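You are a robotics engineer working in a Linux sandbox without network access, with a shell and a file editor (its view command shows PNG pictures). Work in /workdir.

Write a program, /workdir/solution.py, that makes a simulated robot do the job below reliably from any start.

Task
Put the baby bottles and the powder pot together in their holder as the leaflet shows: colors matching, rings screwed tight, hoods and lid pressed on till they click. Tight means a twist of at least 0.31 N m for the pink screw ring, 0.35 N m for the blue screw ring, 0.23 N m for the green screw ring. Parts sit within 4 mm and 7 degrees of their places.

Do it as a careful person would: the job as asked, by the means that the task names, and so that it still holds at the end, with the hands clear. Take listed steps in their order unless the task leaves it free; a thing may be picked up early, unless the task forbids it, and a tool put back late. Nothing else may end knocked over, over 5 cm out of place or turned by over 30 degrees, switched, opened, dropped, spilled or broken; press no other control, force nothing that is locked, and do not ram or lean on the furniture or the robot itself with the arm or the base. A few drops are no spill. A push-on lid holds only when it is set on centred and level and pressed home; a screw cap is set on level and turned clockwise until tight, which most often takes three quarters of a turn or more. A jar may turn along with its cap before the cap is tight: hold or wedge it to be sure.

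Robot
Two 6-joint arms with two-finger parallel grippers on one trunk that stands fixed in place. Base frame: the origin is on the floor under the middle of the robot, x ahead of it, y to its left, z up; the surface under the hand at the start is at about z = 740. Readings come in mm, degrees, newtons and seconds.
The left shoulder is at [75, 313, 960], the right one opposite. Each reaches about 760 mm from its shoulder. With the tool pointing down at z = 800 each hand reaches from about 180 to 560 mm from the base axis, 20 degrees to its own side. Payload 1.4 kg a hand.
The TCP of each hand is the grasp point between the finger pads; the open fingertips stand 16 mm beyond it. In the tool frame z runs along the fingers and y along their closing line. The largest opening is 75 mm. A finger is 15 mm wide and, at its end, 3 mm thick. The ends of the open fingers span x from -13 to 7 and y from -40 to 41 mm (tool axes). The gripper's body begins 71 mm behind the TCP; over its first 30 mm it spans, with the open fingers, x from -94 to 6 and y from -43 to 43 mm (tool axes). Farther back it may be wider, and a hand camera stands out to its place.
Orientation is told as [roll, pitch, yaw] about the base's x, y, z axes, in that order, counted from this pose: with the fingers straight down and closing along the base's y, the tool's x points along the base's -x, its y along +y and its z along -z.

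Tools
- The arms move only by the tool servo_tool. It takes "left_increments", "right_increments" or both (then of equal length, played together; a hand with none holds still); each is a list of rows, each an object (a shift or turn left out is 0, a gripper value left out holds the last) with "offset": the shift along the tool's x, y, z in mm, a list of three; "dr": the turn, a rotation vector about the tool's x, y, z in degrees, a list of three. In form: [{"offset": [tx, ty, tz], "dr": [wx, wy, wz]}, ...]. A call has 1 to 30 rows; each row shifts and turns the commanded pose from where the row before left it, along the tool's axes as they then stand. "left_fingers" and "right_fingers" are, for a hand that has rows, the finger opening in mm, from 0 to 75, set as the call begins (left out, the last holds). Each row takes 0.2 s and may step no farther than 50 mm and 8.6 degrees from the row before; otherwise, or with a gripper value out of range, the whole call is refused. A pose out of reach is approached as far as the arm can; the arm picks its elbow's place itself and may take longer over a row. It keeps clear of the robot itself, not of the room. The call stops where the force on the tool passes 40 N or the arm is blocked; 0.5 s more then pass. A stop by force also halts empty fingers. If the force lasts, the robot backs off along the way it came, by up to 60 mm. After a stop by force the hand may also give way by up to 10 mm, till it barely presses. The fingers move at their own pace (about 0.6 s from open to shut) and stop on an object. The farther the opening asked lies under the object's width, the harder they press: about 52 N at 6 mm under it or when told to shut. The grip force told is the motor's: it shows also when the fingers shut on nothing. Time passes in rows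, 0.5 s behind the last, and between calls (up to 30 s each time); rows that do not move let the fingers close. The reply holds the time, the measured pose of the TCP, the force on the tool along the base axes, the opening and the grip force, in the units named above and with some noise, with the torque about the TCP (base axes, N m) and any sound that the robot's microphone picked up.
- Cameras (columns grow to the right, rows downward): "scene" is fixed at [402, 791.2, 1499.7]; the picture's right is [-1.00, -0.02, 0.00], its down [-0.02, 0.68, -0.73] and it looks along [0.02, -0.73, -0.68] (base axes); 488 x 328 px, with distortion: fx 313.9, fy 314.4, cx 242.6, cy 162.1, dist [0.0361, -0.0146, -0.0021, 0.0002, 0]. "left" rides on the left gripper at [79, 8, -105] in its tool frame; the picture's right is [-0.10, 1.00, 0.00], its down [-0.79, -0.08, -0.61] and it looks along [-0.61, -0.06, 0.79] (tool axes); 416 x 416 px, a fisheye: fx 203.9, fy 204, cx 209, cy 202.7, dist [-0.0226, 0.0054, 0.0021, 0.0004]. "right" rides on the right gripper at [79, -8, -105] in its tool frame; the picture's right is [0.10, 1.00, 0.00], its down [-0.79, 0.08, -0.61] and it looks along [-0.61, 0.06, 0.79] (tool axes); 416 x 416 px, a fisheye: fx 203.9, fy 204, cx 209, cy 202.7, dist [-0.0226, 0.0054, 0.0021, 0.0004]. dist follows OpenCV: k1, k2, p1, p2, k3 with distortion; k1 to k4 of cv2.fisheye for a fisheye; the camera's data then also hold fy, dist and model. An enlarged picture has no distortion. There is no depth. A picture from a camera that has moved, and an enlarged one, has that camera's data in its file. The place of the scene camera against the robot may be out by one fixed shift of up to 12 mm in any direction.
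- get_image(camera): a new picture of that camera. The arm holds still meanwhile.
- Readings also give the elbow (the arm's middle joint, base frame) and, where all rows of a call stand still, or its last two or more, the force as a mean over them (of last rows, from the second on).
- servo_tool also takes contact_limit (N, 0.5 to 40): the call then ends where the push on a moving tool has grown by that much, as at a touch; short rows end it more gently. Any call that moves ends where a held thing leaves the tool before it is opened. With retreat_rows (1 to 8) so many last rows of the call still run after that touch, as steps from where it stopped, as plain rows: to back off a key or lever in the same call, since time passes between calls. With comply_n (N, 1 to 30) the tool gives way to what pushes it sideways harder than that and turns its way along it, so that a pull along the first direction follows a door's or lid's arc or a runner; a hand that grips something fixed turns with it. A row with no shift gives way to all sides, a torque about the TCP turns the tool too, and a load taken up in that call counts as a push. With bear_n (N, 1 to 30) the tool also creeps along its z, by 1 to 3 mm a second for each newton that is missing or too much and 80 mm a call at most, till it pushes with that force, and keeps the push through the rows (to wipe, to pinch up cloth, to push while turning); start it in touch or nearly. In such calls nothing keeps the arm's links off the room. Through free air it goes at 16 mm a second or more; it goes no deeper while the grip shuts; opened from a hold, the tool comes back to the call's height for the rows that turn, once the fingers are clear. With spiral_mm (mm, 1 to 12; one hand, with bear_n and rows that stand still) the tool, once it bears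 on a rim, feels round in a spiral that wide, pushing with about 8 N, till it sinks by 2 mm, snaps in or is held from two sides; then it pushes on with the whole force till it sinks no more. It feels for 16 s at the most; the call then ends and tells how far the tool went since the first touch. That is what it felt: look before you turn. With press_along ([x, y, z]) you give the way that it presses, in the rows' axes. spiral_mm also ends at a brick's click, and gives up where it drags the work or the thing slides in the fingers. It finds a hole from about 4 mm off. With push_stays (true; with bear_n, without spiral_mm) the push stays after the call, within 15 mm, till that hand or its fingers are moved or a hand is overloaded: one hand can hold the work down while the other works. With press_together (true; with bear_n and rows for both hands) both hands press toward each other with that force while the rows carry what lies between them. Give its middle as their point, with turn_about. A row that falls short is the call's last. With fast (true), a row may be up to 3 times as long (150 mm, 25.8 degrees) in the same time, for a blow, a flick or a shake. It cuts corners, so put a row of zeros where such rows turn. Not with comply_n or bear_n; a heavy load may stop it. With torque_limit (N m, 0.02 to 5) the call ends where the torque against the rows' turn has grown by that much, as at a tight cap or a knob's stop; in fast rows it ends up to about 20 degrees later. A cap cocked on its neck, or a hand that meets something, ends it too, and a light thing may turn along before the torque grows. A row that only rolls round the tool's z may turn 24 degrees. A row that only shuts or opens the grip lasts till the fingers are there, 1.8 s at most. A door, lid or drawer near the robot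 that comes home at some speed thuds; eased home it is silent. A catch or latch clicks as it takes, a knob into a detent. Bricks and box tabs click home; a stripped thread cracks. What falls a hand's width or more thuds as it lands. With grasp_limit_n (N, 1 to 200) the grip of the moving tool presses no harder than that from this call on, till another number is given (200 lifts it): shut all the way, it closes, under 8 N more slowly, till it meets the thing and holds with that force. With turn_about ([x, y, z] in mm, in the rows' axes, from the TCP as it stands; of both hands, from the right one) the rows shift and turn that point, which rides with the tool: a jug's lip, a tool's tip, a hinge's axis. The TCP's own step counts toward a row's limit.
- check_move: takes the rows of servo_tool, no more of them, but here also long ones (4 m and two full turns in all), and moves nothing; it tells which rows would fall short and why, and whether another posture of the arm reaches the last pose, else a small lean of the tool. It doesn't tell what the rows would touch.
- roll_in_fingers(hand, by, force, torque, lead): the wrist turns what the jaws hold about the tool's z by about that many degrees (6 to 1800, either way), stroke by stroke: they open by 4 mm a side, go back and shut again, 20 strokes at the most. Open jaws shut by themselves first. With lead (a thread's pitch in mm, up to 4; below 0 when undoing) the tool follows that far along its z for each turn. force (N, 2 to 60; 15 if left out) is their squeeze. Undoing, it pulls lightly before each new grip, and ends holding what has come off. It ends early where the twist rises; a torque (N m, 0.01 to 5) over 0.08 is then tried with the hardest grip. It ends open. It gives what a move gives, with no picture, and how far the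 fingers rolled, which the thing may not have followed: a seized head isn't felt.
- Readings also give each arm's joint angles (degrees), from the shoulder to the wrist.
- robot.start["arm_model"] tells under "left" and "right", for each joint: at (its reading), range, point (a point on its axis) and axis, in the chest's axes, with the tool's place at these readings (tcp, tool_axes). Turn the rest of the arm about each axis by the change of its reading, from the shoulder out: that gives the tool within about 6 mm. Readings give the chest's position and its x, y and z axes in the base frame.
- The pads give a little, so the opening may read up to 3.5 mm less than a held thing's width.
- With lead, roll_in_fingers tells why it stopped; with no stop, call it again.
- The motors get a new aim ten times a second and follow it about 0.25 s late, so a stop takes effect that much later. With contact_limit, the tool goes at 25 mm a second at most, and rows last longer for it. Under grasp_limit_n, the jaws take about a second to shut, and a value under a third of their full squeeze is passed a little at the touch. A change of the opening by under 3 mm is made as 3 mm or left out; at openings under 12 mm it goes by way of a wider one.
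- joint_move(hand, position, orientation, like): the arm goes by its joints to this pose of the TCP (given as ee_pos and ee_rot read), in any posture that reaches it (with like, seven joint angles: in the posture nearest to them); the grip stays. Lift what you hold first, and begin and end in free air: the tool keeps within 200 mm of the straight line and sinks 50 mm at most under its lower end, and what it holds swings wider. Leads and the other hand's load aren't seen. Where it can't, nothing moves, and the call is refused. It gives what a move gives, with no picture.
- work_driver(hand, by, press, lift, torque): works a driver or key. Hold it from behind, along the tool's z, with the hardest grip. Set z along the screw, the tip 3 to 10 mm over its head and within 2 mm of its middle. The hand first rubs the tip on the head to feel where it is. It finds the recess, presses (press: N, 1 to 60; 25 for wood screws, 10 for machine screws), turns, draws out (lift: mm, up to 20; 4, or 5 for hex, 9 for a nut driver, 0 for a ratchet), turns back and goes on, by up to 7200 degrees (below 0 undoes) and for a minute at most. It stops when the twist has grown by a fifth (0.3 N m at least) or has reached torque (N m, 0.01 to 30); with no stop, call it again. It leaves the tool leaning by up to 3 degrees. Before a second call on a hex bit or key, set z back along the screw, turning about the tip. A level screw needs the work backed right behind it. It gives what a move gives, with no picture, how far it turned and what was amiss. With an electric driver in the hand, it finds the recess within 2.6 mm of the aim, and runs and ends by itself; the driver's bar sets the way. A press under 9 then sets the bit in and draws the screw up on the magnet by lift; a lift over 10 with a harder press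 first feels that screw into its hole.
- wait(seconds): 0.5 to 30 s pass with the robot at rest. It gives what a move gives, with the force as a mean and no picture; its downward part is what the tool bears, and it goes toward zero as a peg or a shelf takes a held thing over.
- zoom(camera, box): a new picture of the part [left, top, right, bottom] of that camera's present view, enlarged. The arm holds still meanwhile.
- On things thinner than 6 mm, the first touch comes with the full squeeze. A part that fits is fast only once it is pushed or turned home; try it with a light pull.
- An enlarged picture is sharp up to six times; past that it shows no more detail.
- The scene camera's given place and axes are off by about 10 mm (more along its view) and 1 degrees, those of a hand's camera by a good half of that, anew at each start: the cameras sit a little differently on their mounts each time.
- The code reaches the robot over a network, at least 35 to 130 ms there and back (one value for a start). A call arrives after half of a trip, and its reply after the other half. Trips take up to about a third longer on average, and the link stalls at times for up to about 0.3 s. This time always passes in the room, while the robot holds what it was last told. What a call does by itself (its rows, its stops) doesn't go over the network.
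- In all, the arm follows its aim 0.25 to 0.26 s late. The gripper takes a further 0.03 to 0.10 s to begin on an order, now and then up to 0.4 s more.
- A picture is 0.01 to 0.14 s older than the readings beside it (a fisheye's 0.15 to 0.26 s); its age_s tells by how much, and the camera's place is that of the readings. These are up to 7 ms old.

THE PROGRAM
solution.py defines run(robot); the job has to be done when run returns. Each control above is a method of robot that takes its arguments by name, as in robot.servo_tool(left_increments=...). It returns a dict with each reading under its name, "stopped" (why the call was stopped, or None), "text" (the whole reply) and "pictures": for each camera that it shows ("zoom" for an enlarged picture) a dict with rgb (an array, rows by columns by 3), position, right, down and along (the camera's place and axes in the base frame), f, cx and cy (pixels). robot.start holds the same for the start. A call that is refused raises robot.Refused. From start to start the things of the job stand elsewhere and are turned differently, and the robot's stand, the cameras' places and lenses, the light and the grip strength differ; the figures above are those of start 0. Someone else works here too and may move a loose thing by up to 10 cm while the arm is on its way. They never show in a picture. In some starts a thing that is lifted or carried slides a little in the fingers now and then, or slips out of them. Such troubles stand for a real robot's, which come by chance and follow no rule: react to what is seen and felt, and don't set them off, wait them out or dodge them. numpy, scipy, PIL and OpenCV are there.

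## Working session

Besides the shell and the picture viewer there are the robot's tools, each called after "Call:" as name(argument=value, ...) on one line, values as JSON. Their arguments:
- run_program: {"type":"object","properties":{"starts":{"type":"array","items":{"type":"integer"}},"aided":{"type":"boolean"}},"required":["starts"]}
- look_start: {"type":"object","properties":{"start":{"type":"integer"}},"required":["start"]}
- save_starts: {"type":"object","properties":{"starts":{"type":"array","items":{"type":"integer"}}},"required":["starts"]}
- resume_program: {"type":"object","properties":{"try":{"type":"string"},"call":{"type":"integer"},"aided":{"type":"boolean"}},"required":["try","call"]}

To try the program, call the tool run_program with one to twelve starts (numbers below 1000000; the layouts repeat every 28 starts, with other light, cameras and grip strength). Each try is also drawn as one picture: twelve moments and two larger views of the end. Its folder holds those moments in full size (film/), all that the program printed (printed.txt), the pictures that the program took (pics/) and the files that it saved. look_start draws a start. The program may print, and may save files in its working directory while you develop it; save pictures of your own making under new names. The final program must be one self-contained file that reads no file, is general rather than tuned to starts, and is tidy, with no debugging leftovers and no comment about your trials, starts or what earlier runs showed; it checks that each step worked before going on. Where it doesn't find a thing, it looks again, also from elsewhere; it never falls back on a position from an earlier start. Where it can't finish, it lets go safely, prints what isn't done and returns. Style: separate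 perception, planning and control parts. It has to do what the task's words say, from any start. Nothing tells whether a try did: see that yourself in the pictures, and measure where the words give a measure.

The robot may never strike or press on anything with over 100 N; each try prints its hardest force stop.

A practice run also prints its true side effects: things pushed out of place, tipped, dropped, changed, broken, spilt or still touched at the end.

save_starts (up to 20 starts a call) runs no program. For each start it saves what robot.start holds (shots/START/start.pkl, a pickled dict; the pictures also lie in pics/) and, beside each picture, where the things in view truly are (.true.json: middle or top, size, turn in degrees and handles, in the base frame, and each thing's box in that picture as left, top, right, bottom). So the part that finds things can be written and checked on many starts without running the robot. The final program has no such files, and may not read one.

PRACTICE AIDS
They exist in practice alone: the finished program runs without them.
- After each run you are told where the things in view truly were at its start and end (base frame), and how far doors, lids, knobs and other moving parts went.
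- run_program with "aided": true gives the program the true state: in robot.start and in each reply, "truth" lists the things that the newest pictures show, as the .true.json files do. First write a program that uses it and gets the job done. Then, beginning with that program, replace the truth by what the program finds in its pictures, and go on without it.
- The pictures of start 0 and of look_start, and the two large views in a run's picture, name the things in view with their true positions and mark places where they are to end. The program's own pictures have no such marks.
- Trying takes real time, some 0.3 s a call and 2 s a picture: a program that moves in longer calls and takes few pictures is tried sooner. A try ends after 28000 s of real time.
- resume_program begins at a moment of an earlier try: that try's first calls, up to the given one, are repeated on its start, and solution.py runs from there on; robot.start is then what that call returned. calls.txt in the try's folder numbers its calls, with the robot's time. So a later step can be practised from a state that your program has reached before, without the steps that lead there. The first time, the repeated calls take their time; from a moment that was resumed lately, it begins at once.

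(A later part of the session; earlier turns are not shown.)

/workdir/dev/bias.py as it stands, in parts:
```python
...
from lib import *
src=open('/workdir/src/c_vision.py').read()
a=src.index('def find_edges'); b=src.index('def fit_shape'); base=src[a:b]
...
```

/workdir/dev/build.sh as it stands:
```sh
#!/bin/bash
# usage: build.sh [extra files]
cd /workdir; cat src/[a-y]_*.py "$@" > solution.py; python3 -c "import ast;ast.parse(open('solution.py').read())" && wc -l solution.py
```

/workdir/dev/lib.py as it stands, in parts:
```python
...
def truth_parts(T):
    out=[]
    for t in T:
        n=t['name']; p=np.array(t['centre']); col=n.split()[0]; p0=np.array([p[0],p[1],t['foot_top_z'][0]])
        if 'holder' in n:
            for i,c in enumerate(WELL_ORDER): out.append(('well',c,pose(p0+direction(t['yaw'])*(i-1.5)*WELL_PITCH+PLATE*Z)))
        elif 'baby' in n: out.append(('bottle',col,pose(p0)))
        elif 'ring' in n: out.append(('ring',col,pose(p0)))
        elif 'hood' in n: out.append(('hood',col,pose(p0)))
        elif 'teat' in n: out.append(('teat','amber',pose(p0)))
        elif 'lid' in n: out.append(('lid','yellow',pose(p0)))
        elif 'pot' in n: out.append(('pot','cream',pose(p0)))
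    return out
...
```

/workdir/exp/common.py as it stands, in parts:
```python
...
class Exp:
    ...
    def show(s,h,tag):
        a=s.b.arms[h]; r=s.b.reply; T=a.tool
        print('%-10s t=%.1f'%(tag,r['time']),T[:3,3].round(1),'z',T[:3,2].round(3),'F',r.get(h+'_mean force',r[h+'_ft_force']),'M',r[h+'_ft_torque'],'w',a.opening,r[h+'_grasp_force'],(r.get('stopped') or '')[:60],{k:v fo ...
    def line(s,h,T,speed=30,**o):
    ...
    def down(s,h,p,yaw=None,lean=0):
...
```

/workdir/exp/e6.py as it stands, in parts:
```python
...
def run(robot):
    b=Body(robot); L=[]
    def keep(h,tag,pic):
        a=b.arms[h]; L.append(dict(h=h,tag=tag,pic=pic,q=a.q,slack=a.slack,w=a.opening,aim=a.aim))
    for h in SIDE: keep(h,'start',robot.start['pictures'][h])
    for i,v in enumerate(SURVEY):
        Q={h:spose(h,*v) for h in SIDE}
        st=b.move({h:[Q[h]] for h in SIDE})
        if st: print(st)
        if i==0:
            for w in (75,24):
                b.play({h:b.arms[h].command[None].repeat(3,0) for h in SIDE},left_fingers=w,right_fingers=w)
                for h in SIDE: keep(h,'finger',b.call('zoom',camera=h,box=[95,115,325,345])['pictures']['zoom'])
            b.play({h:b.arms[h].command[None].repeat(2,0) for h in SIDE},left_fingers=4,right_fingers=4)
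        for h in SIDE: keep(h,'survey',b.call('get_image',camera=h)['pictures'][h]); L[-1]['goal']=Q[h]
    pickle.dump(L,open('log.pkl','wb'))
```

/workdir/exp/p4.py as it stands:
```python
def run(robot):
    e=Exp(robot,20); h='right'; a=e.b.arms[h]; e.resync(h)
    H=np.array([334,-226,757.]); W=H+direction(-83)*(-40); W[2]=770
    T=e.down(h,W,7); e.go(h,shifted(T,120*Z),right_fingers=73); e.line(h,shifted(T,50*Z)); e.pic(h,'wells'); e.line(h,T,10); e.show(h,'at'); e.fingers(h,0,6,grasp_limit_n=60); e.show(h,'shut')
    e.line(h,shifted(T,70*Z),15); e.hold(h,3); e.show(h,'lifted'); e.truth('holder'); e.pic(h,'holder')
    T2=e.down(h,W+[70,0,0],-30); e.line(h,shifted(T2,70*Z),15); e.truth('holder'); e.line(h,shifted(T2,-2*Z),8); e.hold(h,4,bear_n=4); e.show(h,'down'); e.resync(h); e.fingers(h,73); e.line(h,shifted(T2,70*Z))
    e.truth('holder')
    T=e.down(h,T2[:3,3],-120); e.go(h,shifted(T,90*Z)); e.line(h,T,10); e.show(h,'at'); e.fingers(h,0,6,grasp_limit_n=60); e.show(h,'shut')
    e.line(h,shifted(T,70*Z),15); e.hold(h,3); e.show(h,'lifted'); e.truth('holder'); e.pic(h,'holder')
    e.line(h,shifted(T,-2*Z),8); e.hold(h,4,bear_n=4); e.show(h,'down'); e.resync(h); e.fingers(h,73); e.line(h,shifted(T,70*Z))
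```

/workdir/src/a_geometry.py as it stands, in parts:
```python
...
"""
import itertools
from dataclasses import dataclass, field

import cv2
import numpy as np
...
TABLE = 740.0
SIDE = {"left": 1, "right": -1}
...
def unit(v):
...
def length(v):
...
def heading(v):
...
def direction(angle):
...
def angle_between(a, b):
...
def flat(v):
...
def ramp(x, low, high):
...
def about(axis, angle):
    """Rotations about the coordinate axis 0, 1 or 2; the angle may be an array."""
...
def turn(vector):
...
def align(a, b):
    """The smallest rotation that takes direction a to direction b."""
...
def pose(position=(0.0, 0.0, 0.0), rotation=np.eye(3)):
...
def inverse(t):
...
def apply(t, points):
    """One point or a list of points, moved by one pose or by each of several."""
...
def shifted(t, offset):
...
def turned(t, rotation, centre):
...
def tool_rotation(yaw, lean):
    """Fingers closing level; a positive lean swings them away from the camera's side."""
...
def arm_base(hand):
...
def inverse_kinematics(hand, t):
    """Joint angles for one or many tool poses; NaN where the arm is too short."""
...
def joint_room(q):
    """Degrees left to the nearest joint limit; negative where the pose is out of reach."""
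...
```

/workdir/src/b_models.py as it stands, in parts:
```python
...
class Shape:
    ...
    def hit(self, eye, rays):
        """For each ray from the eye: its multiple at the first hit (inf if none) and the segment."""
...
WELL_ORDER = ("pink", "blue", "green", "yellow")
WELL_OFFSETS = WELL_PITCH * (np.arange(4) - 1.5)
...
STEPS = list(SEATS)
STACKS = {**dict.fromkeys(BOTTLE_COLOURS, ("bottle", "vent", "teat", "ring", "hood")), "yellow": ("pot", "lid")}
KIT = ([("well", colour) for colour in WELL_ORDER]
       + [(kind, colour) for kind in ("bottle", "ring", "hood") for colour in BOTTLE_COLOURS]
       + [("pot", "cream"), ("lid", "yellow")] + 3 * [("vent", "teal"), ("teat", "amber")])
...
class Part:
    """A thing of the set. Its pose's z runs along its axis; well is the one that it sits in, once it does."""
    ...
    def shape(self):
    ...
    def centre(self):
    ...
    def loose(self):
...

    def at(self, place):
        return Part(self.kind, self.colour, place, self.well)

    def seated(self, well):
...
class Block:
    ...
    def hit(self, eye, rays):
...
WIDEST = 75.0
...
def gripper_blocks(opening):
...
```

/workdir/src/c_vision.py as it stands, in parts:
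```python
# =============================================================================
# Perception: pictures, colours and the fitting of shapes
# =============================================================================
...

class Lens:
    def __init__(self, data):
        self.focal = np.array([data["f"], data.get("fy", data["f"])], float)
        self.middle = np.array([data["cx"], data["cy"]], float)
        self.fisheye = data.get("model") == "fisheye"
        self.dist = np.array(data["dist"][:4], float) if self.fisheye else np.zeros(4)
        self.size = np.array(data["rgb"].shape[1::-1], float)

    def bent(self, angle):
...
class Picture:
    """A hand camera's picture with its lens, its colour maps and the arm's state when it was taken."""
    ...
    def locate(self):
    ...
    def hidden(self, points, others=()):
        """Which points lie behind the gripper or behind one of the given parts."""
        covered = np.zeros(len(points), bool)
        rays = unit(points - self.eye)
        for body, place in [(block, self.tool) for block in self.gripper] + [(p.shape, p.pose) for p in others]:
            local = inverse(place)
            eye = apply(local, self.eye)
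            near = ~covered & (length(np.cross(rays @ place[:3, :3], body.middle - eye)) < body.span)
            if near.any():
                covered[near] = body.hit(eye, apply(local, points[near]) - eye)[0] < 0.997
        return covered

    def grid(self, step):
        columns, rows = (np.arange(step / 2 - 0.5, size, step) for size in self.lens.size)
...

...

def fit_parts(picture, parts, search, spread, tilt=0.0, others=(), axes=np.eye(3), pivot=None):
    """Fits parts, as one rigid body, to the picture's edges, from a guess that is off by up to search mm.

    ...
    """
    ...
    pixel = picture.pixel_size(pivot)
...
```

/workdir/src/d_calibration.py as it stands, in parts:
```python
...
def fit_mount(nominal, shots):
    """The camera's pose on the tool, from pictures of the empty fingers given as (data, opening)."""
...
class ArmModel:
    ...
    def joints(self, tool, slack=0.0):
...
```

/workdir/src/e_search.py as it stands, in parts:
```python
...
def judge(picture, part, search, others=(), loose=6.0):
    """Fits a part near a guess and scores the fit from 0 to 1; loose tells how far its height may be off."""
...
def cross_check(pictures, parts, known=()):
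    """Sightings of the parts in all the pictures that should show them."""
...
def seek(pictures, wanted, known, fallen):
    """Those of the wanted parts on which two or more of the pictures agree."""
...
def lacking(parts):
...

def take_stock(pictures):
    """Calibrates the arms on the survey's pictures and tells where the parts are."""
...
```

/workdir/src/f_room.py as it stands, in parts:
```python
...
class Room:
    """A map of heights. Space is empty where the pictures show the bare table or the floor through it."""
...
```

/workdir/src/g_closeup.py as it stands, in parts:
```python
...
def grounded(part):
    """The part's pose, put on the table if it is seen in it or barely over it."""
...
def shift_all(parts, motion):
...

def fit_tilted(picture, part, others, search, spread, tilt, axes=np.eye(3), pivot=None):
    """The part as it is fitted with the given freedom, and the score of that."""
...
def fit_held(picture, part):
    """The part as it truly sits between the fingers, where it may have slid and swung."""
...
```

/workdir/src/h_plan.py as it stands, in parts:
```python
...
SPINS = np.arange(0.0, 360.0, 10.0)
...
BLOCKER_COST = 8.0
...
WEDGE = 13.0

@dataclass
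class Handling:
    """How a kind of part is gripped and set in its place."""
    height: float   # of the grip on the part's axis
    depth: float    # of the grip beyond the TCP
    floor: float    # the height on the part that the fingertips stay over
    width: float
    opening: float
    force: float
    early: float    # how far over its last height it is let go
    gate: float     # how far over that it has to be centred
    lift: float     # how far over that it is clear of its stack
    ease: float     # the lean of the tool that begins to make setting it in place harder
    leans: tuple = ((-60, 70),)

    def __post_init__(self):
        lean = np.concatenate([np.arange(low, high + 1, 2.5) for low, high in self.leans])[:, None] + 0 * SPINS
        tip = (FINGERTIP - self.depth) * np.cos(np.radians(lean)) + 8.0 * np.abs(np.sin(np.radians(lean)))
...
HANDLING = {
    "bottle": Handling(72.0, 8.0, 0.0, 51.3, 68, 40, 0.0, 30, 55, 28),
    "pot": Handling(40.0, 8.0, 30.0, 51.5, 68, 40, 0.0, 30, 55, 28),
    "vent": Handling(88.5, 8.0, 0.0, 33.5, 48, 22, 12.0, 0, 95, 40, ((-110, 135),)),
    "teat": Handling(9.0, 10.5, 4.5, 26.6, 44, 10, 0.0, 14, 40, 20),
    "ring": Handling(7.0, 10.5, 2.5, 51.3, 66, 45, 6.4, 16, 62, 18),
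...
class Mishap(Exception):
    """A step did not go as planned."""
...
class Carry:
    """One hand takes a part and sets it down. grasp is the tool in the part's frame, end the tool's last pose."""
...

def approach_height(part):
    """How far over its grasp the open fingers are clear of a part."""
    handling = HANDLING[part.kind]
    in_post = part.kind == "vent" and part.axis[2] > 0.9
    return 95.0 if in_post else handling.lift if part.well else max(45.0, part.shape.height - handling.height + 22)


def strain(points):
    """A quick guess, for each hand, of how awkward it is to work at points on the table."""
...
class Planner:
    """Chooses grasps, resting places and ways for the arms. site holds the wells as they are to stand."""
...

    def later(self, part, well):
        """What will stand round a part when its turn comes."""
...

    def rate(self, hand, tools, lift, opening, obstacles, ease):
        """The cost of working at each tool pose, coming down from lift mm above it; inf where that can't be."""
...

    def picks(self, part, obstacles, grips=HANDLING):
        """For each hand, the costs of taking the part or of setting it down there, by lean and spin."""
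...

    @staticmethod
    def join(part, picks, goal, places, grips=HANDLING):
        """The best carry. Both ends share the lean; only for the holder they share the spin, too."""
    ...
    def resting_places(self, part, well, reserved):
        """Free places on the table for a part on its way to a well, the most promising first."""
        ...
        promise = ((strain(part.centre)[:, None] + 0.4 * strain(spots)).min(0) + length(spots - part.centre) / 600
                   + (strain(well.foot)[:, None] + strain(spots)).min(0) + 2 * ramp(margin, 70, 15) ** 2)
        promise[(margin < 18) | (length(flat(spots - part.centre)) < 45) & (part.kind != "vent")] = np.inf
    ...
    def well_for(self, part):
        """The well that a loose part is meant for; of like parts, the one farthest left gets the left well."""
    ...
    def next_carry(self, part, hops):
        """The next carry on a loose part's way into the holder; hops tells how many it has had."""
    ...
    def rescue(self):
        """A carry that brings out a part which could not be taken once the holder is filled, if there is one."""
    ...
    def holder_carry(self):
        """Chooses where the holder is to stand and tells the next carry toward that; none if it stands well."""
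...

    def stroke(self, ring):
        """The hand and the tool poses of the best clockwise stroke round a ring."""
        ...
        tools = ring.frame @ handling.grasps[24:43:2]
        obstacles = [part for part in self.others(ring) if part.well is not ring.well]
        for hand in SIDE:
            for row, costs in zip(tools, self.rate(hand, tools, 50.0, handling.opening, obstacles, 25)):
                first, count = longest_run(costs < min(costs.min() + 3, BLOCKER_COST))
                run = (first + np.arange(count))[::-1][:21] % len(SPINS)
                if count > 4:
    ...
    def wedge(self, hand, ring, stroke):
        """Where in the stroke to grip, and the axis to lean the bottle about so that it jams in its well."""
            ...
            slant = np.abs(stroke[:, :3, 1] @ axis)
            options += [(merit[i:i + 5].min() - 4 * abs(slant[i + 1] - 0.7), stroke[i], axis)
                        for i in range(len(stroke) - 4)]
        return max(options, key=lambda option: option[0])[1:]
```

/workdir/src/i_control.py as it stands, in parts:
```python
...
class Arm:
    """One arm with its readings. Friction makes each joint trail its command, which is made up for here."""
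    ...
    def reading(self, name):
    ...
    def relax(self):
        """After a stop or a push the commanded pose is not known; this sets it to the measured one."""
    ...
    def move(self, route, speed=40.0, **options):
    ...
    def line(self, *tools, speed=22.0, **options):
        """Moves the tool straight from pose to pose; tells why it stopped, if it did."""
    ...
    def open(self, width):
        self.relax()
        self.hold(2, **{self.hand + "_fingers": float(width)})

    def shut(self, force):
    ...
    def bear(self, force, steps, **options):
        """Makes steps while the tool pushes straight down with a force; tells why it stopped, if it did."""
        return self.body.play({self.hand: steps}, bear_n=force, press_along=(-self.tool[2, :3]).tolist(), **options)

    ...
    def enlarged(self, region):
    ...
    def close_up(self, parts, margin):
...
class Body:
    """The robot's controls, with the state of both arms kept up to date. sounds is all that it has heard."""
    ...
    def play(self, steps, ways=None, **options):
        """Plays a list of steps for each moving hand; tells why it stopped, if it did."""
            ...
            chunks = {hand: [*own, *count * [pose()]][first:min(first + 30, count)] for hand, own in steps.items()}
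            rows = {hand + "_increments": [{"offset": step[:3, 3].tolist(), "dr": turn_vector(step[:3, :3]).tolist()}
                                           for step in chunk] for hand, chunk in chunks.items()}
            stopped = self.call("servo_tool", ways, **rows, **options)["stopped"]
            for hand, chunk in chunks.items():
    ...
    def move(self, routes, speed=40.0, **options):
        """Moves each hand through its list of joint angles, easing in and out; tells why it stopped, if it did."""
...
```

```bash
cd /workdir && python3 - <<'E'
p='src/c_vision.py'; s=open(p).read()
old=s[s.index('        covered = np.zeros(len(points), bool)\n'):s.index("    def grid(self, step):")]
s=s.replace(old,'''        return occluded(self.eye, points, [(b, self.tool) for b in self.gripper] + [(p.shape, p.pose) for p in others])

''')
s=s.replace('''class Lens:''','''def occluded(eye, points, bodies):
    """Which points lie behind one of the bodies, given with their poses."""
    covered, rays = np.zeros(len(points), bool), unit(points - eye)
    for body, place in bodies:
        local = inverse(place)
        own_eye = apply(local, eye)
        near = ~covered & (length(np.cross(rays @ place[:3, :3], body.middle - own_eye)) < body.span)
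        if near.any():
            covered[near] = body.hit(own_eye, apply(local, points[near]) - own_eye)[0] < 0.997
    return covered


class Lens:''')
open(p,'w').write(s)

p='src/a_geometry.py'; s=open(p).read()
s=s.replace("import itertools\nfrom dataclasses import dataclass, field\n","import itertools\nfrom collections import Counter\nfrom dataclasses import dataclass\n")
open(p,'w').write(s)

p='src/h_plan.py'; s=open(p).read()
old=s[s.index("    def rate(self"):s.index("    def picks(self")]
s=s.replace(old,'''    def rate(self, hand, tools, lift, opening, obstacles, ease, grace=0.0):
        """The cost of working at each tool pose, coming down from lift mm above it; inf where that can't be.

        grace narrows the margins, so that a plan need not be given up for a small correction.
        """
        q, high = (self.models[hand].joints(shifted(tools, height * Z)) for height in (0.0, lift))
        room = np.minimum(joint_room(q), joint_room(high)) + grace / 2
        fit = (room > 2.5) & (np.minimum(q[..., 2], high[..., 2]) > 21 - grace) & (np.abs(tools[..., 2, 1]) < 0.65)
        costs = np.full(fit.shape, np.inf)
        if fit.any():
            q, gaps = q[fit], self.gaps(hand, q[fit], opening, obstacles) + grace
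            price = np.r_[np.inf, np.inf, [BLOCKER_COST if part.loose else np.inf for part in obstacles]]
            costs[fit] = ((angle_between(tools[fit][:, :3, 2], -Z) / ease) ** 2 + 6 * tools[fit][:, 2, 1] ** 2
                          + 1.5 * ramp(room[fit], 14, 2) ** 2 + 2 * ramp(q[:, 2], 55, 21) ** 2
                          + 0.3 * (q[:, 5] / 90) ** 2 + 2 * (ramp(gaps[1:], 16, 2) ** 2).sum(0)
                          + np.where(gaps[1:] < 2, price[:, None], 0).sum(0) + np.where(gaps[0] < 1.5, np.inf, 0))
        return costs

''')
s=s.replace('''    @staticmethod
    def join(''','''    def still_fits(self, carry):
        """Whether a carry's grasp can be taken as things now stand."""
        part, opening = carry.part, carry.handling.opening
        obstacles = [p.at(p.pose, fixed=True) for p in self.others(*self.moving_with(part))]
        return np.isfinite(self.rate(carry.hand, (part.frame @ carry.grasp)[None], 30.0, opening, obstacles, 45, 3.0)[0])

    def stance(self, hold, goal, now):
        """The tool pose that sets a held part down at its goal, not far from the pose now; None if there is none."""
        handling, spins = hold.handling, np.arange(0.0, 1 if goal.kind == "well" else 360, 5.0)
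        tools = goal.frame @ pose(rotation=about(2, spins)) @ inverse(hold.inside)
        tools = shifted(tools, handling.early * Z * bool(goal.well))
        obstacles = [p.at(p.pose, fixed=True) for p in self.others(*self.moving_with(hold.part))]
        lift, ease = (handling.lift, handling.ease) if goal.well else (30.0, 45)
        costs = self.rate(hold.hand, tools, lift, handling.opening, obstacles, ease, 3.0)
        costs += angle_between(tools[:, :3, 0], now[:3, 0]) / 120
        return tools[costs.argmin()] if np.isfinite(costs.min()) else None

    def refuge(self, hold, now):
        """A tool pose that puts a held part back where it was, or else on a free place of the table."""
        part = hold.part.at(hold.origin)
        places = [[part]] if part.skin[:, 2].min() < TABLE + 12 else []
        if part.loose:
            places = itertools.chain(places, itertools.islice(self.resting_places(hold.part, None, np.zeros((0, 3))), 60))
        stances = (self.stance(hold, rest, now) for ways in places for rest in ways)
        return next((tool for tool in stances if tool is not None), None)

    def viewpoint(self, hold, hover, top):
        """A tool pose near hover from which the camera looks down on a stack's top, past what the hand holds."""
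        model, gripper = self.models[hold.hand], gripper_blocks(hold.handling.width)
        offsets = [radius * direction(SPINS[::3]) + height * Z for radius, height in ((52, 5), (52, 40), (30, 40))]
        tools = shifted(hover, np.vstack(offsets + [5 * Z]))
        q, rim = model.joints(tools), top.centre + (top.shape.radius + 4) * direction(SPINS[::2])
        gaps = self.gaps(hold.hand, np.nan_to_num(q), hold.handling.width, self.others(hold.part), hold.skin).min(0)
        costs = 3 * ramp(joint_room(q), 8, 0) + 99 * (joint_room(q) < 0) + 20 * ramp(gaps, 16, 0) ** 2
        for index, tool in enumerate(tools):
            camera = tool @ model.mount
            sight = top.centre - camera[:3, 3]
            bodies = [(block, tool) for block in gripper] + [(hold.part.shape, tool @ hold.inside)]
            costs[index] += (6 * occluded(camera[:3, 3], rim, bodies).mean() + (tool - hover)[2, 3] / 60
                             + ((angle_between(sight, -Z) - 14) / 22) ** 2 + (angle_between(sight, camera[:3, 2]) / 45) ** 4)
        return tools[costs.argmin()]

    @staticmethod
    def join(''')
s=s.replace('''    def later(self, part, well):''','''    def moving_with(self, part):
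        return self.wells if part.kind == "well" else [part]

    def stack(self, well):
        return [well] + sorted((p for p in self.parts if p.well is well), key=lambda p: STEPS.index(p.kind))

    def later(self, part, well):''')
s=s.replace('''def approach_height(part):''','''@dataclass
class Hold:
    """A part in a hand. inside is its pose in tool axes, origin its pose before it was taken."""
    hand: str
    part: Part
    handling: Handling
    inside: np.ndarray
    origin: np.ndarray

    @property
    def skin(self):
        """The load's surface in tool axes; a well stands for the whole holder."""
        along_holder = WELL_OFFSETS - WELL_OFFSETS[WELL_ORDER.index(self.part.colour)] if self.part.kind == "well" else [0]
        return np.vstack([apply(self.inside, self.part.shape.skin + offset * X) for offset in along_holder])


def approach_height(part):''')
s=s.replace('''    in_post = part.kind == "vent" and part.axis[2] > 0.9
    return 95.0 if in_post else handling.lift if part.well else max(45.0, part.shape.height - handling.height + 22)
''','''    if part.axis[2] < 0.9:
        return max(45.0, part.shape.radius + 36)
    return max(handling.lift, 45.0, part.shape.height - handling.height + 22)
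''')
s=s.replace('''                   + (strain(well.foot)[:, None] + strain(spots)).min(0) + 2 * ramp(margin, 70, 15) ** 2)''','''                   + (strain((well or part).foot)[:, None] + strain(spots)).min(0) + 2 * ramp(margin, 70, 15) ** 2)''')
s=s.replace("[::-1][:21] % len(SPINS)","[::-1][:19] % len(SPINS)")
open(p,'w').write(s)

p='src/b_models.py'; s=open(p).read()
s=s.replace('''    def at(self, place):
        return Part(self.kind, self.colour, place, self.well)
''','''    def at(self, place, fixed=False):
        """A copy at another pose; a fixed one doesn't count as loose."""
        return Part(self.kind, self.colour, place, self.well or (self if fixed else None))
''')
open(p,'w').write(s)
E
cat > src/j_job.py <<'E'


# =============================================================================
# The job
# =============================================================================

# Where a hand looks from in a survey: its bearing and reach from the arm's base, its height, lean and roll.
SURVEY = ((0, 260, 1000, 8, 0), (20, 250, 1000, 8, 70), (35, 300, 1015, 14, 0), (22, 470, 1025, 24, -70),
          (15, 470, 1025, 24, 80), (0, 460, 1025, 20, 0), (-15, 470, 1025, 24, -80), (-22, 470, 1025, 24, 70),
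          (-35, 300, 1015, 14, 0), (-20, 250, 1000, 8, -70))
FINGER_REGION = [95, 115, 325, 345]
TIGHT = {"pink": 0.31, "blue": 0.35, "green": 0.23}
PUSH_ON = ("hood", "lid")
ATTEMPTS = 5
MOST_STEPS = 110


def survey_joints(hand, bearing, reach, height, lean, roll):
    position = flat(arm_base(hand)) + reach * direction(bearing) + height * Z
    return inverse_kinematics(hand, pose(position, tool_rotation(bearing, lean) @ about(2, roll)))


def parking_pose(hand):
    return pose([230.0, 470.0 * SIDE[hand], 1000.0], tool_rotation(35.0 * SIDE[hand], 0.0))


class Job:
    """Takes the leaflet's steps one by one, and looks at or feels the outcome of each.

    fast holds the rings that are tight and the hoods and lid that have clicked. unsure is set when things
    may lie elsewhere than is known.
    """

    def __init__(self, robot):
        self.body = Body(robot)
        self.arms = self.body.arms
        self.parts, self.fast = [], set()
        self.planner = self.hold = None
        self.failures, self.hops = Counter(), Counter()
        self.surveys, self.unsure, self.holder_set = 0, False, False

    # ----- Looking -----

    def fit_cameras(self):
        """Finds how the cameras sit on the hands, from pictures of the fingers."""
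        self.body.move({hand: [survey_joints(hand, *SURVEY[0])] for hand in SIDE})
        shots = {hand: [] for hand in SIDE}
        for opening in (WIDEST, 24.0):
            self.body.play(dict.fromkeys(SIDE, 3 * [pose()]), left_fingers=opening, right_fingers=opening)
            for hand, arm in self.arms.items():
                shots[hand].append((arm.enlarged(FINGER_REGION), arm.opening))
        for hand, arm in self.arms.items():
            arm.model.mount = fit_mount(arm.model.mount, shots[hand])

    def survey(self):
        """Wide pictures of the whole table, from other places each time."""
        pictures, swing, way = [], 5.0 * (self.surveys % 3 - 3 * (self.surveys % 3 == 2)), (-1) ** self.surveys
        self.surveys += 1
        for bearing, reach, height, lean, roll in SURVEY:
            routes = {hand: [survey_joints(hand, bearing + swing, reach, height, lean, way * roll)] for hand in SIDE}
            if self.body.move(routes, left_fingers=4, right_fingers=4):
                raise Mishap("an arm was stopped while looking round")
            pictures += [arm.picture() for arm in self.arms.values()]
        return pictures

    def take_stock(self):
        pictures = [Picture(self.body.reply["pictures"][hand], arm) for hand, arm in self.arms.items()]
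        self.fit_cameras()
        for picture in pictures:
            picture.locate()
        while lacking(self.parts) and self.surveys < 2 or not self.parts and self.surveys < 4:
            pictures += self.survey()
            found = take_stock(pictures)
            self.parts[:] = found if any(part.kind == "well" for part in found) else []
        if not self.parts:
            raise Mishap("the holder was not found")
        for part in self.parts:
            part.pose = grounded(part)
        models = {hand: arm.model for hand, arm in self.arms.items()}
        self.planner = Planner(models, Room(pictures, self.parts), self.parts)

    def look_round(self):
        """Looks over the whole table again for parts that have moved or fallen."""
        for arm in self.arms.values():
            self.park(arm)
        pictures = self.survey()
        for picture in pictures:
            review(picture, self.parts, [])
        for part in [p for p in self.parts if p.loose]:
            if len(cross_check(pictures, [part], self.planner.others(part))) < 2:
                self.parts.remove(part)
        for part in seek(pictures, lacking(self.parts), self.parts, True):
            self.parts.append(part.at(grounded(part)))
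        self.unsure = False

    def glance(self, arm):
        """Follows what has moved within the hand's view; tells how far the holder has."""
        carried = self.carried()
        before = np.array([well.foot for well in self.planner.wells])
        review(arm.picture(), self.parts, carried)
        moved = length(np.array([well.foot for well in self.planner.wells]) - before).max()
        self.holder_set &= moved < 30
        return moved

    def carried(self):
        """The parts in the hand, with their poses brought up to date."""
        if self.hold is None:
            return []
        load = self.planner.moving_with(self.hold.part)
        shift_all(load, self.arms[self.hold.hand].tool @ self.hold.inside @ inverse(self.hold.part.pose))
        return load

    def look_at(self, arm, part):
        """The part as it is seen from close by."""
        sighting = judge(arm.close_up([part], 16), part, 12.0, self.planner.others(part), 2.0)
        if sighting.score < 0.35:
            self.unsure = True
            raise Mishap("it is not where it was seen before")
        return sighting.part

    def look_at_held(self, arm):
        hold = self.hold
        self.carried()
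        found, score = fit_held(arm.close_up([hold.part], 12), hold.part)
        if score > 0.3:
            hold.inside = inverse(arm.tool) @ found.pose

    def look_at_stack(self, arm, stack):
        """Where a stack's foot is, as it is seen from close by."""
        self.carried()
        shown = stack[1:] or stack
        fit = fit_parts(arm.close_up(shown, 12), shown, 10.0, (10, 10, 2), 0.0, self.planner.others(*shown))
        if fit.quality < 0.3:
            self.unsure = True
            raise Mishap(f"the {shown[-1].name} is not where it was seen before")
        return apply(fit.motion, stack[0].foot)

    # ----- Moving -----

    def park(self, arm):
        if length((arm.tool - parking_pose(arm.hand))[:3, 3]) > 25:
            self.follow(arm, parking_pose(arm.hand), arm.opening)

    def travel(self, arm, tool, opening=None):
        """Takes the tool through the air to a pose, with the other arm out of the way."""
        for other in self.arms.values():
            if other is not arm:
                self.park(other)
        self.follow(arm, tool, opening)

    def follow(self, arm, tool, opening):
        hold = self.hold if self.hold and self.hold.hand == arm.hand else None
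        obstacles = self.planner.others(*self.carried()) if hold else self.parts
        upright = hold.inside[:3, 2] if hold and hold.part.axis[2] > 0.9 and hold.part.kind != "vent" else None
        route = self.planner.route(arm.hand, arm.q, arm.model.joints(tool), max(opening or 0, arm.opening), obstacles,
                                   hold.skin if hold else np.zeros((0, 3)), upright)
        fingers = {} if hold else {arm.hand + "_fingers": float(np.clip(opening, 0, WIDEST))}
        self.check(arm, arm.move(route, 30.0 if hold else 42.0, **fingers))

    def check(self, arm, stopped=None):
        """Makes sure that a move has met nothing and that the hand still holds what it held."""
        if self.hold and self.hold.hand == arm.hand and arm.opening < 0.5 * self.hold.handling.width:
            self.carried()
            self.hold.part.pose = self.hold.origin
            self.hold, self.unsure = None, True
            raise Mishap("it slipped out of the fingers")
        if stopped:
            self.unsure = True
            raise Mishap(f"the {arm.hand} arm was stopped")

    def rise(self, arm, height):
        """Takes the tool straight up, as far as the arm reaches."""
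        tools = shifted(arm.tool, np.linspace(0, height, 6)[:, None] * Z)
        reached = np.flatnonzero(joint_room(arm.model.joints(tools)) > -1)
        if len(reached) and reached[-1]:
            self.check(arm, arm.line(tools[reached[-1]]))

    def release(self, arm, height):
        opening = self.hold.handling.opening
        self.hold = None
        arm.open(opening)
        self.rise(arm, height)

    # ----- Taking and setting down -----

    def take(self, arm, carry):
        """Grips a part and lifts it. Tells False, with nothing touched, if things have moved since the plan."""
        part, handling, height = carry.part, carry.handling, approach_height(carry.part)
        planned = part.frame @ carry.grasp
        self.travel(arm, shifted(planned, height * Z), handling.opening)
        self.glance(arm)
        if length((part.frame @ carry.grasp - planned)[:3, 3]) > 30:
            return False
        seen = self.look_at(arm, part)
        shift_all(self.planner.moving_with(part), grounded(seen) @ inverse(part.pose))
        if not self.planner.still_fits(carry):
            return False
        tool = seen.frame @ carry.grasp
        self.check(arm, arm.line(shifted(tool, 0.7 * height * Z), tool, speed=14.0))
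        arm.centre(np.zeros(3), tool[:3, 3], 1.8)
        arm.shut(handling.force)
        if abs(arm.opening - handling.width) > (8 if part.kind == "hood" else 4):
            arm.open(handling.opening)
            self.rise(arm, height)
            raise Mishap("the fingers did not get hold of it")
        inside = inverse(arm.tool) @ seen.frame
        inside = shifted(inside, -(inverse(arm.tool) @ tool)[1, 3] * Y)
        self.hold = Hold(arm.hand, part, handling, inside, part.pose)
        self.rise(arm, height)
        return True

    def lay_down(self, arm, end):
        """Puts what the hand holds on the table."""
        hold = self.hold
        self.check(arm, arm.line(shifted(end, 25 * Z), shifted(end, 2.5 * Z), speed=12.0))
        if hold.handling.force > 24:
            arm.bear(4, 4 * [pose()])
        rest = hold.part.at(arm.tool @ hold.inside)
        rest.pose = shifted(rest.frame, (TABLE - rest.at(rest.frame).skin[:, 2].min()) * Z)
        shift_all(self.carried(), rest.pose @ inverse(hold.part.pose))
        self.release(arm, approach_height(rest))

    def relay(self, arm, goal):
        """Brings what the hand holds to a resting place."""
        for look in (True, False):
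            end = self.planner.stance(self.hold, goal, arm.tool)
            if end is None:
                raise Mishap("there is no room to put it down")
            if look:
                self.travel(arm, shifted(end, 45 * Z))
                self.glance(arm)
                if goal.kind != "well":
                    self.look_at_held(arm)
        self.travel(arm, shifted(end, 40 * Z))
        self.lay_down(arm, end)

    def sight_seat(self, arm, well):
        """Looks at the held part and at its stack; tells the tool's pose at the seat and the seat's place."""
        hold, end = self.hold, None
        for stage in range(3):
            end = self.planner.stance(hold, hold.part.seated(well), arm.tool if end is None else end)
            if end is None:
                raise Mishap("its place can't be reached")
            stack = self.planner.stack(well)
            self.travel(arm, self.planner.viewpoint(hold, shifted(end, hold.handling.lift * Z), stack[-1]))
            if self.glance(arm) < 25:
                break
        self.look_at_held(arm)
        foot = self.look_at_stack(arm, stack)
        end = self.planner.stance(hold, hold.part.seated(well), end)
        if end is None:
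            raise Mishap("its place can't be reached")
        end = shifted(end, foot - well.foot)
        return end, apply(end, hold.inside[:3, 3])

    def lower_on(self, arm, end, seat):
        """Lowers the held part onto its seat; tells by how much it stays too high."""
        hold, handling = self.hold, self.hold.handling
        gate, foot = shifted(end, handling.gate * Z), hold.inside[:3, 3]
        self.travel(arm, shifted(end, handling.lift * Z))
        if handling.gate:
            self.check(arm, arm.line(gate, speed=10.0))
            arm.centre(foot, seat, 0.8)
        touch = hold.part.kind not in ("vent", "teat")
        arm.line(shifted(end, (1.0 + touch) * Z), speed=6.0 if handling.gate else 16.0, contact_limit=16)
        self.check(arm)
        if touch:
            arm.bear(5, 6 * [pose()])
            if apply(arm.tool, foot)[2] > seat[2] + 4:
                arm.bear(8, 4 * [pose()], spiral_mm=4)
        return apply(arm.tool, foot)[2] - seat[2]

    def press(self, arm, heard):
        """Presses down ever harder; tells if there has been a click since that many sounds were heard."""
        for force in (0, 16, 24, 30, 30):
            if force:
                arm.bear(force, 9 * [pose()])
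            if any("snap" in sound or "click" in sound for sound in self.body.sounds[heard:]):
                return True
        return False

    def seat(self, arm, well):
        """Sets what the hand holds in its place, and presses it home if it is a hood or the lid."""
        part, lift, heard = self.hold.part, self.hold.handling.lift, len(self.body.sounds)
        for _ in range(3):
            if self.lower_on(arm, *self.sight_seat(arm, well)) < 4.5:
                break
            self.rise(arm, lift)
        else:
            raise Mishap("it does not go into its place")
        if part.kind in PUSH_ON and self.press(arm, heard):
            self.fast.add(part)
        part.pose, part.well = part.seated(well).pose, well
        self.release(arm, max(lift, 50.0))
        self.inspect(arm, part)

    def inspect(self, arm, part):
        """Makes sure that a part sits on its stack; one that sits askew counts as loose again."""
        stack, others = self.planner.stack(part.well)[:-1], self.planner.others(part)
        picture = arm.close_up([part, stack[-1]], 10)
        found, score = fit_tilted(picture, part, others, 9.0, (6, 6, 4), (3, 3, 0))

    def carry(self, carry):
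        arm = self.arms[carry.hand]
        if not self.take(arm, carry):
            return
        if carry.goal.well:
            self.seat(arm, carry.goal.well)
        else:
            self.hops[carry.part] += 1
            self.relay(arm, carry.goal)
            self.holder_set |= carry.part.kind == "well"

    # ----- Screwing and pressing -----

    def screw(self, arm, stroke):
        """One stroke: grips the ring and turns it under a push; tells how far it went down."""
        arm.shut(HANDLING["ring"].force)
        height = arm.tool[2, 3]
        steps, _ = arm.steps(arm.model.joints(stroke[1:]), 47.0)
        self.check(arm, arm.bear(12, 4 * [pose()] + steps))
        sunk = height - arm.tool[2, 3]
        arm.open(HANDLING["ring"].opening)
        return sunk

    def twist(self, arm, ring, axis):
        """Leans the bottle till it jams in its well and twists the ring; tells the torque that this took."""
        arm.shut(59)
        tool = arm.tool
        foot, own_axis = (inverse(tool) @ ring.well.pose)[:3, 3], tool[2, :3]
        lean = turned(pose(), turn(WEDGE / 5 * axis @ tool[:3, :3]), foot)
        arm.bear(15, 6 * [pose()] + 5 * [lean] + 2 * [pose()])
        idle = np.dot(arm.reading("ft_torque"), arm.tool[:3, :3] @ own_axis)
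        step = turned(pose(), turn(-2.0 * own_axis), foot)
        arm.bear(15, 3 * [pose()] + 22 * [step], torque_limit=TIGHT[ring.colour] + 0.1)
        torque = np.dot(arm.reading("ft_torque"), arm.tool[:3, :3] @ own_axis) - idle
        arm.relax()
        arm.line(turned(arm.tool, align(arm.tool[:3, :3] @ own_axis, Z), apply(arm.tool, foot)), speed=8.0)
        arm.open(HANDLING["ring"].opening)
        return torque

    def tighten(self, ring):
        hand, stroke = self.planner.stroke(ring)
        arm, handling = self.arms[hand], HANDLING["ring"]
        self.travel(arm, shifted(stroke[0], handling.lift * Z), handling.opening)
        if self.glance(arm) > 20:
            return
        seen, score = fit_tilted(arm.close_up([ring], 12), ring.at(shifted(ring.pose, 4 * Z)),
                                 self.planner.others(ring), 10.0, (10, 10, 3), 0.0)
        if score < 0.35:
            raise Mishap("it is not seen on its bottle")
        hand, stroke = self.planner.stroke(ring, [hand])
        index, axis = self.planner.wedge(hand, ring, stroke)
        stroke = shifted(stroke, flat(seen.foot - ring.foot))
        self.travel(arm, shifted(stroke[0], handling.lift * Z), handling.opening)
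        self.check(arm, arm.line(stroke[0], speed=14.0))
        count = int(np.ceil(640 / (10 * len(stroke) - 10)))
        for left in range(count, 0, -1):
            self.screw(arm, stroke)
            self.check(arm, arm.move(arm.model.joints(stroke[index if left == 1 else 0:][::-1]), 47.0))
        torque = self.twist(arm, ring, axis)
        self.rise(arm, handling.lift)
        if torque < TIGHT[ring.colour] + 0.05:
            raise Mishap(f"it took a twist of only {torque:.2f} N m")
        self.fast.add(ring)

    def press_home(self, part):
        """Presses on the top of a hood or lid that has not clicked yet."""
        raise Mishap("it has not clicked")

    # ----- The steps in their order -----

    def done(self, part):
        return not part.loose and (part in self.fast or part.kind not in PUSH_ON + ("ring",))

    def next_part(self):
        """The first part in the leaflet's order that is not done and whose stack is ready for it."""
        ready = []
        for part in self.parts:
            if self.done(part) or self.failures[part.name] >= ATTEMPTS * KIT.count((part.kind, part.colour)):
                continue
            well = part.well or self.planner.well_for(part)
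            below = [p for p in self.planner.stack(well)[1:] if p is not part and self.done(p)]
            if len(below) == STACKS[well.colour].index(part.kind):
                ready.append(part)
        return min(ready, default=None,
                   key=lambda p: (STEPS.index(p.kind), p.loose, -self.hops[p], strain(p.centre).min()))

    def prepare(self):
        """The carry that has to come before the holder is filled, if there is one."""
        if any(part.well for part in self.parts) or self.failures["holder"] >= ATTEMPTS:
            self.planner.site = self.planner.wells
            return None
        carry = None if self.holder_set else self.planner.holder_carry()
        if carry is None:
            self.holder_set, self.planner.site = True, self.planner.wells
        return carry or self.planner.rescue()

    def step(self):
        """Takes the next step; tells False when there is none left."""
        name = "holder"
        try:
            if self.unsure:
                self.look_round()
            carry = self.prepare()
            if carry is None:
                part = self.next_part()
                if part is None:
                    self.unsure = bool(lacking(self.parts)) and self.surveys < 6
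                    return self.unsure
                name = part.name
                if not part.loose:
                    (self.tighten if part.kind == "ring" else self.press_home)(part)
                    return True
                carry = self.planner.next_carry(part, self.hops[part])
            self.carry(carry)
        except Mishap as mishap:
            print(f"{name}: {mishap}")
            self.failures[name] += 1
            self.let_go()
        return True

    def let_go(self):
        """Puts down whatever a hand holds and takes the hands clear of the parts."""
        for arm in self.arms.values():
            try:
                if self.hold and self.hold.hand == arm.hand:
                    end = self.planner.refuge(self.hold, arm.tool)
                    if end is not None:
                        self.travel(arm, shifted(end, 40 * Z))
                        self.lay_down(arm, end)
            except Mishap as mishap:
                print(f"putting it down: {mishap}")

    def assemble(self):
        self.take_stock()
        for _ in range(MOST_STEPS):
            if not self.step():
                break
        for arm in self.arms.values():
            self.park(arm)

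    def report(self):
        undone = [f"{colour} {kind} (not found)" for kind, colour in lacking(self.parts)]
        undone += [part.name for part in self.parts if not self.done(part)]
        print("Not done: " + ", ".join(undone) if undone else "All parts are in their places, tight and clicked.")


def run(robot):
    job = Job(robot)
    try:
        job.assemble()
    except Mishap as mishap:
        print(f"Stopping: {mishap}")
    job.report()
E
python3 - <<'E'
p='/workdir/src/h_plan.py'; s=open(p).read()
s=s.replace("    def stroke(self, ring):","    def stroke(self, ring, hands=SIDE):")
s=s.replace("""if part.well is not ring.well]
        for hand in SIDE:
            for row""","""if part.well is not ring.well]
        for hand in hands:
            for row""")
s=s.replace("- 4 * abs(slant[i + 1] - 0.7), stroke[i], axis)","- 4 * abs(slant[i + 1] - 0.7), i, axis)")
s=s.replace("return max(options, key=lambda option: option[0])[1:]","return max(options, key=lambda option: option[0])[1:]")
open(p,'w').write(s)
E
cat > exp/z_log.py <<'E'


# ---------------------------------------------------------------- development log
import pickle, time as _time, functools, traceback, os, copy
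np.set_printoptions(precision=1, suppress=True, linewidth=220)
_LOG = open('log.txt', 'w'); _PICS = open('looks.pkl', 'wb'); _S = dict(calls=0, job=None, depth=0, pics=0, truth=None)
def log(*a):
    j = _S['job']; t = j.body.reply['time'] if j else 0
    print('%6.1f #%d' % (t, _S['calls']), '  ' * _S['depth'], *a, file=_LOG, flush=True)
def _lean(T): return int(round(np.degrees(np.arcsin(-T[2, 0]))))
def _fmt(v):
    if isinstance(v, Part): return '%s@%s/%.0f' % (v.name, v.centre.round(1), angle_between(v.axis, Z))
    if isinstance(v, Arm): return v.hand[0].upper()
    if isinstance(v, Carry): return 'Carry(%s %s%s lean %d -> %s %s lean %d cost %.1f)' % (v.hand, _fmt(v.part), '' if v.handling is HANDLING[v.part.kind] else ' SPARE', _lean(v.part.frame @ v.grasp), 'seat' if v.goal.well else 'rest', v.goal.centre.round(), _lean(v.end), v.cost)
    if isinstance(v, np.ndarray) and v.shape == (4, 4): return 'T%s yaw %d lean %d' % (v[:3, 3].round(1), heading(-v[:3, 0]), _lean(v))
    if isinstance(v, np.ndarray): return str(v.round(1)) if v.size < 7 else 'arr%s' % (v.shape,)
    if isinstance(v, (tuple, list)): return '(' + ', '.join(_fmt(x) for x in v[:5]) + ')'
    if isinstance(v, float): return '%.2f' % v
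    if isinstance(v, Picture): return 'pic%d' % getattr(v, 'number', -1)
    if isinstance(v, Fit): return 'Fit q%.2f s%.2f' % (v.quality, v.share)
    if isinstance(v, Sighting): return 'Sight %.2f %s' % (v.score, _fmt(v.part))
    return str(v)[:60]
def _wrap(cls, name, after=None):
    f = getattr(cls, name)
    @functools.wraps(f)
    def g(self, *a, **k):
        log(name, *[_fmt(x) for x in a]); _S['depth'] += 1
        try: r = f(self, *a, **k)
        except Mishap as e: log('MISHAP', e); raise
        finally: _S['depth'] -= 1
        extra = after(self, *a) if after else ''
        if r is not None or extra: log(' ', name, '->', _fmt(r), extra or '')
        return r
    setattr(cls, name, g)
def _true(point, n=1):
    T = _S['truth'] or []
    T = sorted(T, key=lambda t: length(np.array(t['centre']) - point))[:n]
    return ' '.join('[%s %s yaw %s tilt %s z%s]' % (t['name'], t['centre'], t['yaw'], t['tilt'], t['foot_top_z']) for t in T)
_call = Body.call
def _logged_call(self, control, ways=None, **k):
    r = _call(self, control, ways, **k); _S['calls'] += 1
    if r.get('truth'): _S['truth'] = r['truth']
    if control == 'servo_tool':
        special = {x: (np.round(v, 2) if x != 'press_along' else '') for x, v in k.items() if not x.endswith('increments')}
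        for h in SIDE:
            if h + '_increments' in k and (r['stopped'] or r.get('heard') or set(special) - {'left_fingers', 'right_fingers'}):
                a = self.arms[h]
                log('.', h[0], len(k[h + '_increments']), ' '.join('%s=%s' % x for x in special.items()), _fmt(a.tool), 'F', r.get(h + '_mean force', r[h + '_ft_force']), 'M', r[h + '_ft_torque'], 'w', a.opening, r.get('heard') or '', (r['stopped'] or '')[:150],
                    {x: v for x, v in r.items() if not x.startswith(('left', 'right', 'chest')) and x not in ('stopped', 'text', 'time', 'truth', 'pictures', 'heard')} or '')
    return r
Body.call = _logged_call
_pinit = Picture.__init__
def _logged_picture(self, data, arm):
    _pinit(self, data, arm); j = _S['job']; self.number = _S['pics']; _S['pics'] += 1
    d = dict(data); d['rgb'] = cv2.imencode('.png', data['rgb'])[1]
    parts = [(p.kind, p.colour, p.pose, j.parts.index(p.well) if p.well else None) for p in j.parts] if j else []
    pickle.dump(dict(n=self.number, data=d, hand=arm.hand, q=arm.q, slack=arm.slack, w=arm.opening, model=dict(arm.model.__dict__), parts=parts, truth=_S['truth'], held=j.parts.index(j.hold.part) if j and j.hold else None), _PICS); _PICS.flush()
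Picture.__init__ = _logged_picture
def _wrapf(name, show):
    f = globals()[name]
    def g(*a, **k):
        r = f(*a, **k); s = show(r, *a)
        if s: log('~', name, s)
        return r
    globals()[name] = g
_wrapf('fit_tilted', lambda r, pic, part, *a: '%s %s d%s score %.2f %s' % (_fmt(pic), _fmt(r[0]), (r[0].centre - part.centre).round(1), r[1], _true(r[0].centre)))
_wrapf('judge', lambda r, pic, part, *a: not pic.lens.fisheye and '%s %s d%s %s' % (_fmt(pic), _fmt(r), (r.part.centre - part.centre).round(1), _true(r.part.centre)))
_wrapf('fit_parts', lambda r, pic, parts, *a: (len(parts) > 1 or parts[0].kind == 'well' or parts[0].well) and _S['job'] and _S['job'].planner and '%s %s %s d%s' % (_fmt(pic), [p.kind for p in parts], _fmt(r), (apply(r.motion, parts[-1].centre) - parts[-1].centre).round(1)))
_review = review
def review(picture, parts, carried):
    before = [p.centre for p in parts]; gone = _review(picture, parts, carried)
    moved = ['%s %s' % (p.name, (p.centre - b).round()) for p, b in zip(parts, before) if length(p.centre - b) > 9]
    if moved or gone: log('~ review', _fmt(picture), 'moved', moved, 'gone', [p.name for p in gone])
    return gone
for _n in ('take_stock', 'look_round', 'take', 'relay', 'seat', 'sight_seat', 'press', 'tighten', 'screw', 'twist', 'press_home', 'let_go', 'lower_on'):
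    _wrap(Job, _n)
_wrap(Job, 'look_at_held', lambda j, arm: 'inside %s axis %s' % (j.hold.inside[:3, 3].round(1), (100 * j.hold.inside[:3, 2]).round()))
_centre = Arm.centre
def _logged_centre(self, point, target, within):
    a = (target - apply(self.tool, point)).round(1); c = _S['calls']; _centre(self, point, target, within)
    log('centre', a, '->', (target - apply(self.tool, point)).round(1), _S['calls'] - c)
Arm.centre = _logged_centre
_step = Job.step
def _logged_step(self):
    state = {k: v for k, v in self.__dict__.items() if k not in ('body', 'arms')}
    arms = {h: {k: v for k, v in a.__dict__.items() if k != 'body'} for h, a in self.arms.items()}
    def plain(o):
        return o
    if not os.path.exists('room.pkl'): pickle.dump(self.planner.room.__dict__, open('room.pkl', 'wb'))
    P = self.parts
    pickle.dump(dict(parts=[(p.kind, p.colour, p.pose, P.index(p.well) if p.well else None, p in self.fast, self.hops[p]) for p in P], front=self.planner.front,
                     failures=dict(self.failures), surveys=self.surveys, unsure=self.unsure, holder_set=self.holder_set,
                     arms={h: dict(model=dict(a.model.__dict__), lens=dict(a.lens.__dict__), slack=a.slack, droop=a.droop, trail=a.trail) for h, a in self.arms.items()}),
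                open('state_%d.pkl' % _S['calls'], 'wb'))
    log('=== step, cpu %.0f' % _time.process_time())
    if STOP_AT and STOP_AT(self): return False
    return _step(self)
Job.step = _logged_step
STOP_AT = None; RESUME = None
def _resumed(robot, folder, call):
    st = pickle.load(open(f'{folder}/state_{call}.pkl', 'rb')); first = robot.start
    start = pickle.load(open('/workdir/shots/0/start.pkl', 'rb'))
    robot.start = dict(robot.wait(seconds=0.5), pictures=start['pictures']); job = Job(robot); _S['calls'] = call + 1
    for h, a in job.arms.items():
        d = st['arms'][h]; a.model.__dict__.update(d['model']); a.lens.__dict__.update(d['lens']); a.slack, a.droop, a.trail = d['slack'], d['droop'], d['trail']
    job.parts[:] = [Part(*p[:3]) for p in st['parts']]
    for p, (_, _, _, w, fast, hops) in zip(job.parts, st['parts']):
        p.well = None if w is None else job.parts[w]; job.hops[p] = hops
        if fast: job.fast.add(p)
    room = Room.__new__(Room); room.__dict__ = pickle.load(open(f'{folder}/room.pkl', 'rb'))
    job.planner = Planner({h: a.model for h, a in job.arms.items()}, room, job.parts); job.planner.front = st['front']
    job.surveys, job.unsure, job.holder_set = st['surveys'], st['unsure'], st['holder_set']
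    job.take_stock = lambda: None
    return job
def run(robot):
    job = _resumed(robot, *RESUME) if RESUME else Job(robot); _S['job'] = job
    try: job.assemble()
    except Mishap as mishap: print(f"Stopping: {mishap}")
    except Exception: traceback.print_exc(file=_LOG); _LOG.flush(); print(traceback.format_exc()[-900:])
    job.report(); print('time %.0f calls %d cpu %.0f' % (job.body.reply['time'], _S['calls'], _time.process_time()))
E
echo 'STOP_AT = lambda job: sum(job.failures.values()) > 2 or any(p.well and p.kind == "vent" for p in job.parts)' > exp/zz.py
dev/build.sh exp/z_log.py exp/zz.py; cd dev; OMP_NUM_THREADS=1 python3 pl.py v 20 10
```

```text
2438 solution.py
20 ok 17 carries 27s R:cpot(2,2|1) L:pbottle(12,12|0) R:gbottle(5,5|0) R:bbottle(0,0|0) R:tvent(42,-42|3) R:tvent(11,-65|5) R:tvent(40,-37|3) R:ateat(0,0|1) R:ateat(0,0|1) R:ateat(0,0|1) R:bring(0,0|0) [r 180@10] R:gring(0,0|0) [r 180@5] R:pring(29,29|3) [r 180@0] R:ylid(-12,-12|2) R:bhood(0,0|0) L:phood(17,17|1) R:ghood(0,0|0)
10 FAIL there is no way to take it R:tvent(24,-50|4) ?teal vent 9 carries 31s hL:ateat(2,2|1)>409,468 hL:gbottle(0,0|0)>343,314 hR:gwell(5,5|0)>351,-60 L:cpot(29,29|3) L:pbottle(0,0|0) L:gbottle(2,2|0) L:bbottle(12,12|0) R:tvent(-21,57|3) R:tvent(24,-50|4) ?teal vent
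```

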